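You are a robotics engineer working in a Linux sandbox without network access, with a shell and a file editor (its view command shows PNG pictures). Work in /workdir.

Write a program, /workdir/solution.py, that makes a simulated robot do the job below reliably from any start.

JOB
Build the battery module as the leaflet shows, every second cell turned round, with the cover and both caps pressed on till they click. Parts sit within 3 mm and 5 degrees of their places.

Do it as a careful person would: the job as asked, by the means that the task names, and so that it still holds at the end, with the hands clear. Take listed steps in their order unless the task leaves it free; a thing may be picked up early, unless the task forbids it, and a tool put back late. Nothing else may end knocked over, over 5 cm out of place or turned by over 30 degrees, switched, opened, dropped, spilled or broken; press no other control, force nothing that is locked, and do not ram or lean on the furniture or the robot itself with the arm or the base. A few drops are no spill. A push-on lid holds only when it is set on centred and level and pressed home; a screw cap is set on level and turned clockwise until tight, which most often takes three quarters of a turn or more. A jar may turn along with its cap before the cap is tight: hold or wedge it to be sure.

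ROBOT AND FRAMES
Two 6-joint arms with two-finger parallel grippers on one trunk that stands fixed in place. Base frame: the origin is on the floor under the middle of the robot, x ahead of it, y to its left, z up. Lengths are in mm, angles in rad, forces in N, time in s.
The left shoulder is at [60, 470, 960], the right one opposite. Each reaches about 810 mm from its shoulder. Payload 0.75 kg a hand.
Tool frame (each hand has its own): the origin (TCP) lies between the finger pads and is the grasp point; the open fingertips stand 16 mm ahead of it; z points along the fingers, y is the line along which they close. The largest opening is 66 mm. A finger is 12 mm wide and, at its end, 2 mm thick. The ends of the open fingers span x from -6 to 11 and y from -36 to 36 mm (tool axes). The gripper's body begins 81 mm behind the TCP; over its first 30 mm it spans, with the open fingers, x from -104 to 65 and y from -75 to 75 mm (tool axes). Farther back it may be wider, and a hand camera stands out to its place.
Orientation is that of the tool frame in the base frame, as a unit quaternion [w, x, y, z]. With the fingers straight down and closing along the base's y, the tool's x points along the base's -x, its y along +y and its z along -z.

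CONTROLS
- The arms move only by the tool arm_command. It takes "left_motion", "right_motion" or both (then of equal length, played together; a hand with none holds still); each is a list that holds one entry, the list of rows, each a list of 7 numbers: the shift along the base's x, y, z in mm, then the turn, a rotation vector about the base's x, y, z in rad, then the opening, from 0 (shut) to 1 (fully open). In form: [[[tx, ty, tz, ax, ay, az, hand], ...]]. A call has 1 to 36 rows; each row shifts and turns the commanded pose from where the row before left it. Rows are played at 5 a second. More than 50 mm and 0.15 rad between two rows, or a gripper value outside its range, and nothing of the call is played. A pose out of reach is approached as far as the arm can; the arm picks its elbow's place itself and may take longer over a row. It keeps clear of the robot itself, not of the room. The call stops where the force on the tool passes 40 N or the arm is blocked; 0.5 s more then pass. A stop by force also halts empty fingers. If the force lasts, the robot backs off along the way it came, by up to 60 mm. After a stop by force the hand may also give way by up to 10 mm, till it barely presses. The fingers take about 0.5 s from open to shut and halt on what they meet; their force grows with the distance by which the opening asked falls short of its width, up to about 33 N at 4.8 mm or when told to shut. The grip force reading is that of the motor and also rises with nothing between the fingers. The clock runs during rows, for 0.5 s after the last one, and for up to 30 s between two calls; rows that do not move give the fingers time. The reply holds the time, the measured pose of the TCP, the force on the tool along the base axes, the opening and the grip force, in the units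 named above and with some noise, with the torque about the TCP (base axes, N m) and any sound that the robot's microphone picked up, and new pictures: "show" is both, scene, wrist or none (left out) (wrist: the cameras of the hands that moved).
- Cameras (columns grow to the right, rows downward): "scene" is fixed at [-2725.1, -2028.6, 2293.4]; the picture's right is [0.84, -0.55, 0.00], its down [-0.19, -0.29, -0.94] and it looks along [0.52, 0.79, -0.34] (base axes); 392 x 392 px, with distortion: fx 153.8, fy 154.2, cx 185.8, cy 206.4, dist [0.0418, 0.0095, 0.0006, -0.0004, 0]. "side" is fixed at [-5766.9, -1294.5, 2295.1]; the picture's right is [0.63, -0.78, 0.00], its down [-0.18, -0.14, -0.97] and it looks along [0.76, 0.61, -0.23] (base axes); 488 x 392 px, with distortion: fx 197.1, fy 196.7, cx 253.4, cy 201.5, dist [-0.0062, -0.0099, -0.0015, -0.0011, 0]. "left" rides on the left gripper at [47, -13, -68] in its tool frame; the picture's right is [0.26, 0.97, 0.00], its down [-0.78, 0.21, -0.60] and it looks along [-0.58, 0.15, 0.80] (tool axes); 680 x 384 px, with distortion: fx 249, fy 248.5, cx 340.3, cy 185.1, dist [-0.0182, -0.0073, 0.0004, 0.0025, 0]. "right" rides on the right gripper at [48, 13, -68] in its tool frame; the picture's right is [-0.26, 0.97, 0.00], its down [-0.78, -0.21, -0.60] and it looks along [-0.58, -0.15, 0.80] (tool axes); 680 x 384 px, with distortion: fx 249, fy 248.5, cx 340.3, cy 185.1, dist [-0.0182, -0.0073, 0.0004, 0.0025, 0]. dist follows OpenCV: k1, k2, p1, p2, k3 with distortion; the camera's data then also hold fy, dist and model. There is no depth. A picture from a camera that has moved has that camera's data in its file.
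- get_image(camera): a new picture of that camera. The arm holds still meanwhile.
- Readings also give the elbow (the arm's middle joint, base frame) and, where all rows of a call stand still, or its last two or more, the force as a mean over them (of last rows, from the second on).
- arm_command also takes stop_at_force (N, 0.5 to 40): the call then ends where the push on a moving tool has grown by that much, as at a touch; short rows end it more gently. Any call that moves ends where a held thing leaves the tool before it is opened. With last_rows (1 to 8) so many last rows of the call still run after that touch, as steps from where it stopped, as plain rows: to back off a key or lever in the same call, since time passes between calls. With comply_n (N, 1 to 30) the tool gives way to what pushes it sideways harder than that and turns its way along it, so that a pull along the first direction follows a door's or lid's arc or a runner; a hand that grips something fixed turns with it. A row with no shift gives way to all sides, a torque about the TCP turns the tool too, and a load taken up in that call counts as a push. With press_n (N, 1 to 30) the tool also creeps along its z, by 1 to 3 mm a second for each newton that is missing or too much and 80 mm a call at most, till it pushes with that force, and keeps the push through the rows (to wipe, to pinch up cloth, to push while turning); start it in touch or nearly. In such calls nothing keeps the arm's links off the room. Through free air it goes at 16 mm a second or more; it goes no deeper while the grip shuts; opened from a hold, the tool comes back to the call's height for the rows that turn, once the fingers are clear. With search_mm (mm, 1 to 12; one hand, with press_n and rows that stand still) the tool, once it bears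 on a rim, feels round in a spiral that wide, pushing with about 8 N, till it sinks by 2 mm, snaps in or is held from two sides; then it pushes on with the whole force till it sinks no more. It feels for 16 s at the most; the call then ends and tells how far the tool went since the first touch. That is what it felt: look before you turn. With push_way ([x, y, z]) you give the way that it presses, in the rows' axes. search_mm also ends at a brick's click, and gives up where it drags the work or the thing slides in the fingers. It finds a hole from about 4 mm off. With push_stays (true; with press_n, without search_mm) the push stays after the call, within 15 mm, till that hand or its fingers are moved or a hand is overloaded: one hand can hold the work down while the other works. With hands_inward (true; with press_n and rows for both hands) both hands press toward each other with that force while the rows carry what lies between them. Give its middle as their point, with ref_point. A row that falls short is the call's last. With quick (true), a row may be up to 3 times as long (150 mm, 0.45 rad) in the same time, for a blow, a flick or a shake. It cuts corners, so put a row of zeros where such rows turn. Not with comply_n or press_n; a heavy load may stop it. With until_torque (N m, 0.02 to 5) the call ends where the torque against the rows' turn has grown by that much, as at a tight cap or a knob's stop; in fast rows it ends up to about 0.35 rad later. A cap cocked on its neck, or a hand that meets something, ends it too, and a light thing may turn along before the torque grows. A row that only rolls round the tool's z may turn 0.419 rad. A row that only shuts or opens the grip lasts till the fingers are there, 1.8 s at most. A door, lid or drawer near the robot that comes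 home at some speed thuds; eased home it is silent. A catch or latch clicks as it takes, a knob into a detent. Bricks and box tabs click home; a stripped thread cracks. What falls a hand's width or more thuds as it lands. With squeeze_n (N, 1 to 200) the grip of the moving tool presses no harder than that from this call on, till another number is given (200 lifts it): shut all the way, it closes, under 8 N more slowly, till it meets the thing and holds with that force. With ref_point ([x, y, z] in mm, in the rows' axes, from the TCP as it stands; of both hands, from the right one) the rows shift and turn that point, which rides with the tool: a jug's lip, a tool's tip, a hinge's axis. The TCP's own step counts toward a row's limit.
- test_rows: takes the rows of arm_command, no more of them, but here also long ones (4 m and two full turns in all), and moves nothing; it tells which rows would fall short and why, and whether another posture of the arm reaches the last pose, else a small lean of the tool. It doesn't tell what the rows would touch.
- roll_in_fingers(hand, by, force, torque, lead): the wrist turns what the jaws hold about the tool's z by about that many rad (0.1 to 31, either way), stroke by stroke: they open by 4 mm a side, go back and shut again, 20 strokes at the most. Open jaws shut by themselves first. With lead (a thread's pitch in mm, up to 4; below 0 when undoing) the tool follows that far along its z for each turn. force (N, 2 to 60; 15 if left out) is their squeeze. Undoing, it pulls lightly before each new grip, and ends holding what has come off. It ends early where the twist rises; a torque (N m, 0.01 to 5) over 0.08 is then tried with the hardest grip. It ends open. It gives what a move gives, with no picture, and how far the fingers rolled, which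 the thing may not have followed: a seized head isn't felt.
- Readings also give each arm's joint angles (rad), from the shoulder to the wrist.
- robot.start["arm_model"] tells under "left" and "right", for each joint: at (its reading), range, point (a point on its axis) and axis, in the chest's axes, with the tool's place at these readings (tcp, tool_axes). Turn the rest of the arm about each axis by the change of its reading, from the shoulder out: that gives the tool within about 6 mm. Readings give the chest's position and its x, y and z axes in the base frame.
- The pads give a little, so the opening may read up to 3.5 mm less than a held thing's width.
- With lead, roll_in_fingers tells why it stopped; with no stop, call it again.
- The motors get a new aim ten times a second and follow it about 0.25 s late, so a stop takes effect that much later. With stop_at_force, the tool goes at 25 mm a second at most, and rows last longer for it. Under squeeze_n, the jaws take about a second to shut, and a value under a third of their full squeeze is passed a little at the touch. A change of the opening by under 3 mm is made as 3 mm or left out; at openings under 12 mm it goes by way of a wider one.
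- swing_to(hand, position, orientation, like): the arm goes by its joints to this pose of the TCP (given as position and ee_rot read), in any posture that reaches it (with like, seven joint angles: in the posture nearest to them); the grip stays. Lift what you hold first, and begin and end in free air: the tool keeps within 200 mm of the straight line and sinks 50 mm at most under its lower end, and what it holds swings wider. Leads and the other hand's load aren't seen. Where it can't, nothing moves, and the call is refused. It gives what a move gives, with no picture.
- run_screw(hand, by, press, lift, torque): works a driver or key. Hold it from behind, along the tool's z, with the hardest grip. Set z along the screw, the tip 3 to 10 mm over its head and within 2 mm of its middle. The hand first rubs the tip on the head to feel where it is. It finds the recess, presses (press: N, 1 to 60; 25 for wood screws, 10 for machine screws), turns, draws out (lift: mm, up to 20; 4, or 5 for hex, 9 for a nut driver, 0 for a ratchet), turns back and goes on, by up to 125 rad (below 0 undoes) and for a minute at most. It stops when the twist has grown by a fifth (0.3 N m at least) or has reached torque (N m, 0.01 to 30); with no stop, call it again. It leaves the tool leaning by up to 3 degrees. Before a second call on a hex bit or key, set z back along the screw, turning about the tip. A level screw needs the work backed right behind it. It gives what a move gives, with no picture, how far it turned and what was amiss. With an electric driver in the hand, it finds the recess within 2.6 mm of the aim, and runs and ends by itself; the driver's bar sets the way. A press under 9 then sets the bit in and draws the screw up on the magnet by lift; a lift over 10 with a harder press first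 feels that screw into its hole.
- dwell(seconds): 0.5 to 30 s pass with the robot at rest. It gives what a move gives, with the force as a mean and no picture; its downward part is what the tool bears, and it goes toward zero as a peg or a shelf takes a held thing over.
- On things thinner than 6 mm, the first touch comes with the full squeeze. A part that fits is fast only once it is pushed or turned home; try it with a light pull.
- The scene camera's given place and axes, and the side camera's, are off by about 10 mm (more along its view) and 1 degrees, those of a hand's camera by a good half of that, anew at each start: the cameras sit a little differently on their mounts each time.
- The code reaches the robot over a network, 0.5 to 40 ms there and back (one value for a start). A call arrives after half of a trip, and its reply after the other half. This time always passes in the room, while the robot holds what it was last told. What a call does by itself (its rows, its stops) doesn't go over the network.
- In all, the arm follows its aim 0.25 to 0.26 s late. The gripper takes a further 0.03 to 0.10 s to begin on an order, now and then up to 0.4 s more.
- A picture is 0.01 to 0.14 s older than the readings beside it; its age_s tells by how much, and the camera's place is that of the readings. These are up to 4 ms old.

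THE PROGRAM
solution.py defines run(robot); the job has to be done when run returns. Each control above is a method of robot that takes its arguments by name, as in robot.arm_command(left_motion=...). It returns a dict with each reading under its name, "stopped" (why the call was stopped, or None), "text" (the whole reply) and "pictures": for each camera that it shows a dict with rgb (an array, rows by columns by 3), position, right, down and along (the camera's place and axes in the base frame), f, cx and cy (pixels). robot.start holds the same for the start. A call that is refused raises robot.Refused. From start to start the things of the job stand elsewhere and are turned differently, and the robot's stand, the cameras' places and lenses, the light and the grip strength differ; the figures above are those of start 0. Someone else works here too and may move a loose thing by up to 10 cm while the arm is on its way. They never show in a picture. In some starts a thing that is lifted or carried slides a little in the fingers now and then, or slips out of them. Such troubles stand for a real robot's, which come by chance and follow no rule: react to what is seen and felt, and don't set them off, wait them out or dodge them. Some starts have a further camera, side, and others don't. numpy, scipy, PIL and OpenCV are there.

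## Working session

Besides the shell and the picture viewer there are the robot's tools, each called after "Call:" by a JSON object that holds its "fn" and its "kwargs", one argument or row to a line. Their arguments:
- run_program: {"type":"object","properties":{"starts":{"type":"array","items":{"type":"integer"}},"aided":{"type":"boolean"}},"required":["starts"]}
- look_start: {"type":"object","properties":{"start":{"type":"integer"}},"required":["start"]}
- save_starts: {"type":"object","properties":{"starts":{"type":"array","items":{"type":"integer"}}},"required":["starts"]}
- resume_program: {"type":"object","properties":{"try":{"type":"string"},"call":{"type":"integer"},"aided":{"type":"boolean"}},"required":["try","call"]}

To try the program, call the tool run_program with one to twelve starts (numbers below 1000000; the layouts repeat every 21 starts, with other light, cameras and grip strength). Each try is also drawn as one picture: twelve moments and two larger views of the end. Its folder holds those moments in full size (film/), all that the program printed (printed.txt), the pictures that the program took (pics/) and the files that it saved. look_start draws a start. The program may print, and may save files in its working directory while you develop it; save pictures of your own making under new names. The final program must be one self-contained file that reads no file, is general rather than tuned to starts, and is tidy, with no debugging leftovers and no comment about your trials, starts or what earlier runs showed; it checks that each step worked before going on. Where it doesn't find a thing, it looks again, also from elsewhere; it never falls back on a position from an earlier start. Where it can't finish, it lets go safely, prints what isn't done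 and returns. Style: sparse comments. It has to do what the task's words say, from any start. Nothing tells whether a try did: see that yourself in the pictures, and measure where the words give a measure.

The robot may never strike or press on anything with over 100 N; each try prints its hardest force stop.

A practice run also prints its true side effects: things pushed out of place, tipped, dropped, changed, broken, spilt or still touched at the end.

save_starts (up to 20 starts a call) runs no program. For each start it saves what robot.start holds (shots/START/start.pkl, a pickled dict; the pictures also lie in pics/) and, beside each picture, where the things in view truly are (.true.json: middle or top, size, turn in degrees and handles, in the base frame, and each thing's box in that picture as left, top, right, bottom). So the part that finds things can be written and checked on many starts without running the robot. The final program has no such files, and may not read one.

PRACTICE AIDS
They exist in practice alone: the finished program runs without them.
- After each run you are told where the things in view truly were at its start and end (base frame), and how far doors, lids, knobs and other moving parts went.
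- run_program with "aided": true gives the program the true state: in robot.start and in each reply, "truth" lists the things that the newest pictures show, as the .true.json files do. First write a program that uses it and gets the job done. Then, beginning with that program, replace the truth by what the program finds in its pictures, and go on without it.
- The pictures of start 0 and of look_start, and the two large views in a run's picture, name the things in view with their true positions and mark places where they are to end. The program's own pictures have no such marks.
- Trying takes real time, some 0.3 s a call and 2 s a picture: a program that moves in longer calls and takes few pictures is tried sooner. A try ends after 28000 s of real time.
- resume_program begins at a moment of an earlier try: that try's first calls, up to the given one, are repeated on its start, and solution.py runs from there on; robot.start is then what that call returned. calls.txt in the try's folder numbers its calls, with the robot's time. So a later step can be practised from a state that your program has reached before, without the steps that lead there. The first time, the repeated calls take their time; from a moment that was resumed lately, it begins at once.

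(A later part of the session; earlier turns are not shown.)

```bash
cd /workdir; cat src/g_plan.py
```

```text
# ---------------------------------------------------------------- planning

Grasp = namedtuple("Grasp", "pose width cost firm")
# A family of grasps of a part in some rest: the fingertips reach down to a height, with the pads over x
# or the tips so far ahead of the middle.
Grip = namedtuple("Grip", "headings width height cost x ahead tilt rest", defaults=[0, 0, None, 75, UPRIGHT])
Tweak = namedtuple("Tweak", "lift skew spare rise", defaults=[30])
Plan = namedtuple("Plan", "cost arm thing grasp tweak goal lift final")
# Jaws that close askew turn a part into line, which brings far parts within reach.
PICKS = [Tweak(0, 0, 8)] + [Tweak(0, s * skew, spare) for skew in (0.15, 0.3, 0.45, 0.6) for s in (1, -1) for spare in (26, 9)]
ROBOT_BODY = (frame(), np.array([[(-300, 200), (-700, 700), (500, 832)]], float))
PAD, GAZE = np.array([3.5, 0, 10]), np.array([-0.5, 0, 0.86])
WEIGHT = {"cell": 5.3}
# The ways to lay a part down for a new grasp, other than upright only.
LAYS = {"separator": [Rest(0, 90), Rest(0, -90)], "link": [UPRIGHT, Rest(0, 90), Rest(0, -90)],
        "red cap": [UPRIGHT, Rest(1, 90), Rest(1, -90)], "black cap": [UPRIGHT, Rest(1, 90), Rest(1, -90)]}
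SHAKY = 7.0  # a grasp that costs this much only serves to bring a part nearer


def finger_points():
    points = []
    for z in (16, 13, 10, 6, 2, -3, -8, -14, -20, -27, -34, -42, -52, -62):
        back, front, outer = -0.8 + 0.366 * (z - 16), 8.9 - 0.2 * (z - 16), min(2.3 - 0.43 * (z - 16), 28)
        for x in np.linspace(back, front if z > -45 else 30, 3 if z > -10 else 5):
            points += [(x, 0.1 * (16 - z), z), (x, outer, z)]
        points += [(x, outer / 2, z) for x in (back, front) if z < 4]
    return np.array(points)


FINGER_POINTS = finger_points()
BODY_BALLS = np.array([(x, y, -80, 22) for x in (-12, 12) for y in (-55, -28, 0, 28, 55)]
                      + [(0, 0, z, 42) for z in (-115, -150, -185, -215)] + [(47, y, -74, 21) for y in (-13, 13)]
                      + [(x, y, -104, 26) for x in (-50, -82) for y in (-8, 8)], float)

FOREARM_BALLS = np.array([(0, 0, -z, 36) for z in (40, 85, 130, 175)], float)


def hand_balls(width, held=None):
    """Balls (x, y, z, radius) that cover the hand and what it holds, in the tool frame."""
    points = [(FINGER_POINTS + (0, width / 2, 0)) * (1, s, 1) for s in (1, -1)]
    if held:
        points.append(apply(held.pose, part_balls(held.kind)[:, :3]))
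    points = np.vstack(points)
    return np.vstack([np.c_[points, np.zeros(len(points))], BODY_BALLS])


@lru_cache(None)
def part_balls(kind):
    return np.vstack([list(itertools.product(*(np.linspace(a, b, int((b - a) / 22) + 2) for a, b in extent), [0]))
                      for extent in SHAPES[kind].boxes])


def solids(world, without=()):
    return [(t.pose, t.shape.boxes) for t in world.things if t not in without] + world.boards + [ROBOT_BODY]


def clearance(poses, balls, obstacles, table=True):
    """The least gap, 30 at most, that the balls have at each of these poses."""
    P = np.float32(apply(poses, balls[:, :3]))
    radii = np.broadcast_to(np.float32(balls[:, 3]), P.shape[:2])
    gaps = np.minimum(P[..., 2] - TABLE - radii, 30) if table else np.full(P.shape[:2], 30.0)
    for pose, boxes in obstacles:
        Q = apply(np.float32(inv(pose)), P)
        low, high = boxes[..., 0].min(0), boxes[..., 1].max(0)
        near = (np.abs(Q - (low + high) / 2) - (high - low) / 2).max(-1) < radii + 30
        d = np.abs(Q[near][:, None] - boxes.mean(2)) - np.ptp(boxes, axis=2) / 2
        d = norm(np.maximum(d, 0)) + np.minimum(d.max(-1), 0)
        gaps[near] = np.minimum(gaps[near], d.min(1, initial=99) - radii[near])
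    return gaps.min(1)


def room(arm, q, balls, obstacles, table=True):
    return np.minimum(clearance(arm.pose(q), balls, obstacles, table), clearance(arm.forearm(q), FOREARM_BALLS, obstacles))


@lru_cache(None)
def grasps(kind):
    """Tool poses in the part's frame, with the width gripped and a cost."""
    across, along = (0, np.pi), (np.pi / 2, -np.pi / 2)
    round_about = np.arange(12) * np.pi / 6
    cap = [Grip(round_about, 24, 10), Grip(round_about, 24, 4, 2, tilt=90, rest=UPSIDE_DOWN)]
    grips = {"cell": [Grip(across, 28, 83), Grip([0], 28, 83, 1.2, -12), Grip([np.pi], 28, 83, 1.2, 12)]
             + [Grip(round_about, 6.4, 101, SHAKY, x, tilt=100) for x in (POST, -POST)],
             "separator": [Grip(across, 3, 72), Grip(across, 3, 81, 0.7), Grip(along, 24, 80, 3, ahead=4, tilt=135),
                           Grip(along, 24, 80, 5, ahead=-0.7, tilt=135)],
             "link": [Grip(across, 18.2, 5), Grip(along, 16.2, 8, 0.2), Grip(along, 16.2, 6, 2, ahead=4),
                      Grip(along, 52, 7, 3, ahead=4, tilt=90, rest=UPSIDE_DOWN)],
             "cover": [Grip(along, 14, 37), Grip(across, 56, 37, 0.5)], "red cap": cap, "black cap": cap}[kind]
    found, tips = [], FINGER_POINTS[:6] * (1, 0, 1)
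    for grip in grips:
        base = frame() if grip.rest == UPRIGHT else inv(shifted(rest_pose(kind, grip.rest), -TABLE * UP))
        for heading, tilt, flip in itertools.product(grip.headings, np.radians(range(0, grip.tilt + 1, 5)), (0, np.pi)):
            R, forward = tool_down(heading, tilt) @ turn(2, flip), turn(2, heading)[:, 0]
            p = (grip.x, 0, 0) - R @ PAD
            p[2] = grip.height - (tips @ R[2]).min()
            if grip.ahead is not None:
                p += forward * (grip.ahead - ((tips @ R.T + p) @ forward).max())
            cost = grip.cost + (tilt / 0.8) ** 2 + 1.5 * (grip.width == 3 and flip > 0)
            if not SHAPES[kind].turns:  # the camera must see a cap from the side
                cost += 8 * max(abs((base[2, :3] @ R) @ GAZE) - 0.7, 0)
            found.append((base @ frame(p, R), grip.width, cost, grip.cost < SHAKY))
    return Grasp(*map(np.array, zip(*found)))


def unspun(kind, tools):
    """Tool poses in a part's frame; round a round part they are turned so that the jaws close along its y."""
    return tools if SHAPES[kind].turns else frame(R=turn(2, np.arctan2(tools[:, 0, 1], tools[:, 1, 1]))) @ tools


def strain(q, margin=0.02):
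    """A cost for postures near the joints' limits; endless beyond them."""
    _, shoulder, elbow, roll, pitch, spin = np.moveaxis(q, -1, 0)
    soft = np.maximum([12 * (shoulder - 1.12), 4 * (1.1 - elbow), 8 * (0.8 - elbow), 3 * (0.55 - pitch),
                       4 * (pitch - 1.85), np.abs(spin) - 2.6], 0).sum(0)
    return np.where(slack(q) > margin, soft + 0.1 * roll ** 2, np.inf)


def crowding(gap, least):
    return np.where(gap > least, 0.15 * np.maximum(6 - gap, 0), np.inf)


def grasp_costs(arm, kind, G, pose, obstacles, tweaks, least, wanted=True):
    """The cost of each wanted grasp of a part at this pose, and the tweak that gives it."""
    costs, chosen = np.full(len(G.cost), np.inf), np.zeros(len(G.cost), int)
    for k, tweak in enumerate(tweaks):
        raised = shifted(pose, tweak.lift * UP)
        turned = raised @ planar(0, 0, 0, tweak.skew)
        overlap = max(-clearance(turned[None], part_balls(kind), obstacles, False)[0], 0) if tweak.skew else 0
        if overlap > 22:
            continue
        T = turned @ G.pose
        q = arm.joints(T)
        reach = strain(np.array([q, arm.joints(shifted(T, (tweak.rise - tweak.lift) * UP))]), 0.02 * np.sign(least)).max(0)
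        reach += 0.02 * tweak.lift + 5 * abs(tweak.skew) + 0.3 * overlap + 0.6 * arm.overload(q, WEIGHT.get(kind, 0))
        for width in np.unique(G.width[G.width < 40] if tweak.skew else G.width):
            todo = np.flatnonzero(wanted & (reach < costs) & (G.width == width))
            if len(todo):
                balls = hand_balls(min(width + 2 * tweak.spare, OPEN))
                own = clearance(T[todo], balls, [(raised, SHAPES[kind].boxes)], False) + 3 * (not tweak.skew)
                cost = reach[todo] + crowding(np.minimum(room(arm, q[todo], balls, obstacles), own), least)
                better = cost < costs[todo]
                costs[todo[better]], chosen[todo[better]] = cost[better], k
    return costs, chosen


def staging_places(world, kind, rest, obstacles):
    """Poses on the bare mat, well clear of its edges and of other things."""
    free = cv2.distanceTransform(np.uint8(world.table & (world.mat >= 1)), cv2.DIST_L2, 5) * MAP_STEP
    T = at_rest(SHAPES[kind], rest_pose(kind, rest))
    radius = norm(apply(T, SHAPES[kind].vertices)[:, :2]).max() + 25 * (rest != UPRIGHT)
    spots = world.grid[::5, ::5][free[::5, ::5] > radius + 12]
    gaps = clearance(frame(np.c_[spots, np.full(len(spots), TABLE + 5)]), np.array([(0, 0, 0, radius)]), obstacles, False)
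    return np.array([planar(x, y, 0, k * np.pi / 8) @ T for x, y in spots[gaps > 14] for k in range(16)]).reshape(-1, 4, 4)


class Planner:
    """Ways to bring a part to a step's place, straight or by way of the table."""

    def __init__(self, world, step):
        self.world, self.step, self.kind = world, step, step.kind
        self.placing = {arm: self.finals(arm, grasps(self.kind), 0.1 if self.kind in WEIGHT else 0.8) for arm in world.arms}

    def finals(self, arm, G, least):
        """For each grasp, the cost of the best goal, that goal, and the lift at which to let go."""
        goals, obstacles = self.step.goals(self.world), solids(self.world, [self.step.thing])
        tweaks = [Tweak(lift, 0, 2.5, self.step.gates[0].height + 10) for lift in self.step.lifts]
        tried = [grasp_costs(arm, self.kind, G, goal, obstacles, tweaks, least, G.firm) for goal, _ in goals]
        costs = np.array([own + extra for (own, _), (_, extra) in zip(tried, goals)])
        return costs.min(0), [(goals[k][0], tweaks[tried[k][1][i]].lift) for i, k in enumerate(costs.argmin(0))]

    def picks(self, things, shunned):
        """Plans that begin with a pick, best first."""
        G, found, picking = grasps(self.kind), [], {}
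        for arm, thing in itertools.product(self.world.arms, things):
            pliant = thing.upright() and thing.on_mat() and self.kind != "separator"
            tweaks = PICKS if pliant else PICKS[:1] + [Tweak(0, 0, 3)]
            cost, chosen = grasp_costs(arm, self.kind, G, thing.pose, solids(self.world, [thing]), tweaks, 2)
            tweak = [tweaks[k] for k in chosen]
            picking[arm, thing] = cost + G.cost + shunned(arm, thing), tweak
            total, ends = picking[arm, thing][0] + self.placing[arm][0], self.placing[arm][1]
            found += [Plan(total[i], arm, thing, i, tweak[i], *ends[i], True)
                      for i in np.argsort(total)[:6] if np.isfinite(total[i])]
        if min([plan.cost for plan in found], default=np.inf) > 4:
            for (arm, thing), (cost, tweak) in picking.items():
                found += [Plan(total, arm, thing, i, tweak[i], place, 0, False)
                          for total, i, place in self.detours(arm, G, cost, thing.pose, solids(self.world, [thing]))]
        best = {(plan.arm, plan.thing, plan.grasp): plan for plan in sorted(found, key=lambda plan: -plan.cost)}
        return sorted(best.values(), key=lambda plan: plan.cost)

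    def places(self, arm):
        """Plans for the part that the arm holds, best first."""
        G = Grasp(inv(arm.held.pose)[None], np.array([arm.held.width]), np.zeros(1), np.ones(1, bool))
        (cost,), (end,) = self.finals(arm, G, -0.7)
        if np.isfinite(cost):
            yield Plan(cost, arm, None, 0, None, *end, True)
        found = self.detours(arm, G, G.cost, arm.tool(), solids(self.world))
        for total, _, place in sorted(found, key=lambda f: f[0]):
            yield Plan(total, arm, None, 0, None, place, 0, False)

    def detours(self, arm, first, costs, start, obstacles):
        """Places on the table that one of the first grasps reaches and from which the goal can be reached."""
        first, found = first._replace(pose=unspun(self.kind, first.pose)), []
        for rest in LAYS.get(self.kind, [UPRIGHT]):
            if min([cost for cost, _, _ in found], default=np.inf) > costs.min() + 12:
                found += self.stagings(arm, first, costs, start, obstacles, rest)
        return found

    def stagings(self, arm, first, costs, start, obstacles, rest):
        G, found, places = grasps(self.kind), [], staging_places(self.world, self.kind, rest, obstacles)
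        lying = rest != UPRIGHT

        def leg(arm, G, own):
            down = (rest_pose(self.kind, rest) @ G.pose)[:, 2]
            own = own + np.where((down[:, 2] < -0.2) & (np.abs(down[:, 1]) < 0.1), lying * 3 * (1 + down[:, 2]), np.inf)
            distinct = np.unique(np.c_[own, G.pose.reshape(-1, 16)].round(3), axis=0, return_index=True)[1]
            best = distinct[np.isfinite(own[distinct])][:30]
            q = arm.joints(places[:, None] @ G.pose[best])
            return (strain(q) + 0.6 * arm.overload(q, WEIGHT.get(self.kind, 0)) + own[best]).min(1, initial=np.inf)

        rough = leg(arm, first, costs)
        if np.isinf(rough).all():
            return []
        places, rough = places[np.isfinite(rough)], rough[np.isfinite(rough)]
        onward = np.min([leg(a, G, G.cost + self.placing[a][0]) for a in self.world.arms], 0)
        again = leg(arm, G, G.cost) + 15
        rough += np.minimum(onward, again) + 0.002 * norm(places[:, :2, 3] - start[:2, 3])
        for _ in range(12):
            if rough.min() == np.inf:
                break
            k = rough.argmin()
            rough[norm(places[:, :2, 3] - places[k, :2, 3]) < 30] += 0.7
            rough[k] = np.inf
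            down = costs + grasp_costs(arm, self.kind, first, places[k], obstacles, [Tweak(7 * lying, 0, 4)], 3,
                                       costs < costs.min() + 3 + 6 * lying)[0]
            then = again[k]
            for a, (ends, _) in self.placing.items():
                up = grasp_costs(a, self.kind, G, places[k], obstacles, PICKS[:1], 4 - 2 * lying, np.isfinite(ends))[0]
                then = min(then, (G.cost + ends + up).min())
            if np.isfinite(down.min() + then):
                found.append((down.min() + then + 3 + 3 * lying, down.argmin(), places[k]))
        return found


def tipped(pose, shares):
    """A fallen cell's poses as it is tipped upright about the lowest edge of its foot."""
    foot, axis = apply(pose, corners(-45, 45, -14, 14, 0, 0)), np.cross(pose[:3, 2], UP)
    edge = frame(foot[foot[:, 2] < foot[:, 2].min() + 3].mean(0))
    R = Rotation.from_rotvec(np.outer(shares, axis / norm(axis)) * np.arccos(pose[2, 2])).as_matrix()
    return edge @ frame(R=R) @ inv(edge) @ pose


def raisings(world, thing, shunned):
    """Plans that tip a fallen cell upright, or drag it to where that can be done, with its poses on the way; best first."""
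    G, obstacles, weight = grasps(thing.kind), solids(world, [thing]), WEIGHT[thing.kind] / 2
    arc, middle, found = tipped(thing.pose, np.linspace(0, 1, 13)), thing.middle() * (1, 1, 0), []
    for arm in world.arms:
        costs = grasp_costs(arm, thing.kind, G, thing.pose, obstacles, [Tweak(0, 0, 6, 10)], 2)[0] + shunned(arm, thing)
        costs += ~G.firm + 3 * np.abs((thing.pose @ G.pose)[:, 2, 1])
        use, inward = np.argsort(costs)[:40], (arm.base()[:3, 3] - middle) * (1, 1, 0)
        for pull, side, yaw in itertools.product((0, 50, 100, 150, -50), (0, 55, -55, 110, -110), np.arange(-3, 4) * 0.4):
            d = (pull * inward + side * np.cross(UP, inward)) / norm(inward)
            if arc[-1, 2, 3] > TABLE + 7 and norm(d) < 1:
                continue
            drag = np.array([planar(*middle + s * d, s * yaw) @ frame(-middle) for s in np.linspace(0, 1, 9)])
            path = np.concatenate([arc[:1], drag @ arc[1], drag[-1] @ arc])
            q = arm.joints(path[:, None] @ G.pose[use])
            total = costs[use] + (strain(q) + 3 * arm.overload(q, weight)).max(0) + 0.025 * norm(d) + 3 * abs(yaw)
            total[np.abs(np.diff(q, axis=0)).max((0, 2)) > 0.5] = np.inf
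            found += [(total[k], arm, use[k], path, norm(d) + abs(yaw) > 0) for k in np.argsort(total)[:3] if np.isfinite(total[k])]
    for cost, arm, i, path, dragged in sorted(found, key=lambda f: f[0])[:600]:
        gaps = clearance(path, part_balls(thing.kind), obstacles, False)
        if (gaps.min() > min(gaps[0] - 2, 5)
                and room(arm, arm.joints(path @ G.pose[i]), hand_balls(G.width[i] + 12), obstacles).min() > 2
                and world.on_table(path[:, :2, 3]).all()):
            yield Plan(cost, arm, thing, i, Tweak(0, 0, 6), path[:11] if dragged else arc, 0, False)


def pokes(world, point, without, favourite=None, sides=(0, 0.2, -0.2)):
    """Arms and tool poses that put the shut fingertips on a point, with the hand in line with the arm; best first."""
    found, obstacles = [], solids(world, without)
    for arm in world.arms:
        d = point - arm.base()[:3, 3]
        for side, tilt, flip in itertools.product(sides, np.radians(range(10, 65, 5)), (0, 1)):
            R = tool_down(np.arctan2(d[1], d[0]) + side, tilt) @ turn(2, flip * np.pi)
            tip = FINGER[1, 1 - flip] * (1, 0, 1)
            T = frame(point - R @ tip, R)
            q = arm.joints(np.array([T, shifted(T, 25 * UP)]))
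            cost = strain(q).max() + (tilt / 0.8) ** 2 + 4 * abs(side) + 0.5 * flip + 0.5 * (arm is not favourite)
            if np.isfinite(cost):
                found.append((cost + crowding(room(arm, q[:1], hand_balls(0), obstacles)[0], 1.5), arm, T, tip))
    return [f[1:] for f in sorted(found, key=lambda f: f[0]) if np.isfinite(f[0])]


def drags(world, thing, dead_ends):
    """Arms, tool poses and shifts with which a fingertip on a low part slides it to a freer, nearer spot; best first."""
    obstacles, balls = solids(world, [thing]), part_balls(thing.kind)
    R, size = thing.pose[:3, :3], thing.shape.high - thing.shape.low
    top = thing.middle() + UP * (size / 2 / (np.abs(R[2]) + 1e-6)).min()
    shifts = np.array([length * turn(2, k * np.pi / 8)[:, 0] for length in (50, 90, 130, 170) for k in range(16)])
    costs = (np.min([np.abs(norm((top + shifts - p)[:, :2]) - 430) for p in SHOULDER.values()], 0) / 60 + norm(shifts) / 150
             - clearance(frame(top + shifts), np.array([(0, 0, 0, size.max() / 2 + 40)]), obstacles, False) / 15)
    costs += sum(1.5 * (norm((top + shifts - p)[:, :2]) < 100) for p in dead_ends)
    least = min(clearance(thing.pose[None], balls, obstacles, False)[0], 4) - 2
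    for d in shifts[np.argsort(costs)] if top[2] < TABLE + 40 else []:
        path = shifted(thing.pose, np.linspace(0, 1, 12)[:, None] * d)
        if clearance(path, balls, obstacles, False).min() > least and world.on_table(apply(path, thing.shape.middle)[:, :2]).all():
            point = top + R @ (d @ R * (size > 60)) * 25 / norm(d)
            for arm, T, _ in pokes(world, point, [thing], sides=(0, 0.5, -0.5, 1, -1, 1.5, -1.5))[:12]:
                leg = straight(arm, T, shifted(T, d))
                if np.isfinite(strain(leg)).all() and room(arm, leg, hand_balls(0), obstacles, False).min() > 2:
                    yield arm, T, d
                    break


def within_reach(arm, T):
    """The pose, drawn in toward the shoulder where it is too far."""
    d = apply(T, (0, 0, -HAND)) - arm.base()[:3, 3]
    level = norm(d[..., :2])
    excess = np.maximum(level - np.sqrt(np.maximum(598 ** 2 - d[..., 2] ** 2, 1)), 0)
    return shifted(T, -d * (1, 1, 0) * (excess / level)[..., None])


def postures(arm, poses):
    """The nearest that the arm gets to these poses."""
    q = arm.joints(within_reach(arm, poses))
    q[:, 4] = np.clip(q[:, 4], LOW[4], HIGH[4])
    return q


def straight(arm, A, B, weight=0.0, step=6.0):
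    """Postures along a line. Where the shoulder is too weak to rise, the elbow makes up the height."""
    d, offsets = log(inv(A) @ B), arm.errors[6:12]
    count = int(max(norm(d[:3]) / step, norm(d[3:]) / 0.04)) + 1
    path = postures(arm, np.array([A @ exp(d * s) for s in np.linspace(0, 1, count + 1)]))
    for before, q in zip(path, path[1:]):
        if q[1] < before[1] and arm.overload(before, weight):
            q[:] = with_shoulder(q + offsets, before[1] + offsets[1]) - offsets
    return path


def crossings(arm, a, b, direct):
    """Ways from one posture to another: level ones first, with the hand turning either way, then straight in the joints."""
    A, B, shoulder = arm.pose(a), arm.pose(b), arm.base()[:3, 3]
    s = np.linspace(0, 1, 41)
    ends = np.array([apply(T, (0, 0, -HAND)) - shoulder for T in (A, B)])
    r, azimuth, z = (np.interp(s, (0, 1), v) for v in (norm(ends[:, :2]), np.arctan2(ends[:, 1], ends[:, 0]), ends[:, 2]))
    wrists = [np.linspace(*ends, 41)] * direct + [np.c_[radius * np.cos(azimuth), radius * np.sin(azimuth), z]
                                                  for radius in (r, r - 70 * np.sin(np.pi * s))]
    D = B[:3, :3] @ A[:3, :3].T
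    yaw = np.arctan2(D[1, 0] - D[0, 1], D[0, 0] + D[1, 1])
    for swing, wrist in itertools.product((yaw, yaw - np.copysign(2 * np.pi, yaw)), wrists):
        lean = rotvec(turn(2, -swing) @ D)
        R = turn(2, swing * s) @ Rotation.from_rotvec(lean * s[:, None]).as_matrix() @ A[:3, :3]
        yield postures(arm, frame(shoulder + wrist + HAND * R[:, :, 2], R))
    yield np.linspace(a, b, 41)


def route(world, arm, start, goal, held, width, without=()):
    """Legs of joint angles that lead clear of everything: up, across and down. None if there are none."""
    A, B, weight = arm.pose(start), arm.pose(goal), held.weight if held else 0.0
    balls, obstacles = hand_balls(width, held), solids(world, without)
    ends = room(arm, np.array([start, goal]), balls, obstacles)
    drop = max(T[2, 3] - (apply(T, balls[:, :3])[:, 2] - balls[:, 3]).min() for T in (A, B))
    fallback = None

    def sound(path):
        change = np.diff(path, axis=0)
        return (slack(path).min() > min(slack(start), slack(goal), 0) - 0.03 and np.abs(change).max() < 0.45
                and np.minimum(change[:, 1], 0) @ (arm.overload(path[1:], weight) > RESERVE) > -0.004)

    low, high = [0, 50, 90], [135, 160, 190, 230, 280]
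    for height in TABLE + drop + np.array(low + high if norm((A - B)[:2, 3]) < 120 else high + low[::-1]):
        up = straight(arm, A, shifted(A, max(height - A[2, 3], 0) * UP), weight, 12)
        down = straight(arm, shifted(B, max(height - B[2, 3], 0) * UP), B, 0, 12)
        if any(not sound(leg) or room(arm, leg, balls, obstacles).min() < min(end, 6) - 2
               for leg, end in zip((up, down), ends)):
            continue
        for across in filter(sound, crossings(arm, up[-1], down[0], bool(held))):
            T = arm.pose(across)
            travelled = np.minimum(norm(T[:, :3, 3] - T[0, :3, 3]), norm(T[:, :3, 3] - T[-1, :3, 3]))
            if (room(arm, across, balls, obstacles) > np.minimum(8 + 0.3 * travelled, 24)).all():
                if not held or (T[:, 2, :3] @ A[2, :3]).min() > min(B[2, :3] @ A[2, :3], 0.94) - 0.01:
                    return up, across, down
                if not weight:
                    fallback = fallback or (up, across, down)
    return fallback


def retreat(world, arm, start, held, without=(), enough=np.inf):
    """Legs that draw a heavy part in along the table till the shoulder can lift it, after a step aside if need be."""
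    A, balls, obstacles = arm.pose(start), hand_balls(held.width, held), solids(world, without)
    height = apply(A @ held.pose, part_balls(held.kind)[:, :3])[:, 2].min() - TABLE
    least = min(room(arm, start[None], balls, obstacles, False)[0], 8) - 2

    def clear(path):
        moved = norm((arm.pose(path) - A)[:, :2, 3])
        gaps = room(arm, path, balls, obstacles, False) - np.minimum(least + 0.2 * moved, 6)
        return (gaps > 0) & (slack(path) > -0.03) & (path[:, 2] > min(0.65, start[2] - 0.02))

    best = min(arm.overload(start, held.weight + 0.4) - 0.3, enough if held.firm else np.inf), None
    angles = (0.05, 0.1, 0.16, 0.23, 0.3, 0.4, 0.55) * held.firm
    for lift, angle, side in [(0, 0, 0), *itertools.product((15, 30, 60), angles, (1, -1))]:
        up = straight(arm, A, shifted(A, max(lift - height, 0) * UP), held.weight)
        aside = np.linspace(up[-1], up[-1] + side * angle * np.eye(6)[0], 30)
        B = arm.pose(up[0] + aside[-1] - up[-1])
        C = shifted(B, (0.5 - height) * UP)
        legs = up, aside, np.vstack([up[::-1] + aside[-1] - up[-1], straight(arm, B, C)])
        inward = np.r_[(arm.base() - C)[:2, 3], 0]
        for bearing in (0, 0.35, -0.35, 0.7, -0.7, 0.95, -0.95) * bool(clear(np.vstack(legs)).all()):
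            pull = straight(arm, C, shifted(C, turn(2, bearing) @ inward * 260 / norm(inward)))
            left = arm.overload(pull, held.weight + 0.4)
            count = np.r_[clear(pull) & world.on_table(arm.pose(pull)[:, :2, 3]), False].argmin()
            needed = max(np.r_[left == 0, True].argmax() + 1, 2 if held.firm else 9)
            if count >= needed:
                return *legs, pull[:needed]
            if count > 2 and left[count - 1] < best[0]:
                best = left[count - 1], (*legs, pull[:count])
    return best[1]


def viewpoints(world, arm, point, distances, without=()):
    """Postures, with their costs, from which the camera sees the point between the open fingers."""
    R = np.array([tool_down(heading, tilt) @ turn(2, flip) for heading in np.arange(16) * np.pi / 8
                  for tilt in np.radians([0, 15, 30, 45]) for flip in (0, np.pi)])
    T = np.concatenate([frame(point - R @ apply(arm.mount, (0, -0.08 * d, d)), R) for d in distances])
    q, rays = arm.joints(T), apply(T, arm.mount[:3, 3]) - point
    cost = strain(q) + 3 * (1 - rays[:, 2] / norm(rays)) + norm(rays) / 150 + 0.4 * np.abs(q - arm.q).max(1)
    keep = np.flatnonzero(np.isfinite(cost) & (rays[:, 2] > 0.5 * norm(rays)))
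    keep = keep[room(arm, q[keep], hand_balls(OPEN), solids(world)) > 18]
    sight = point + np.linspace(0.12, 0.8, 16)[:, None, None] * rays[keep]
    gaps = clearance(frame(sight.reshape(-1, 3)), np.zeros((1, 4)), solids(world, without), False)
    cost[keep] += 0.2 * np.maximum(10 - gaps.reshape(16, -1).min(0), 0)
    return [(cost[i], q[i], point + rays[i]) for i in keep]
```

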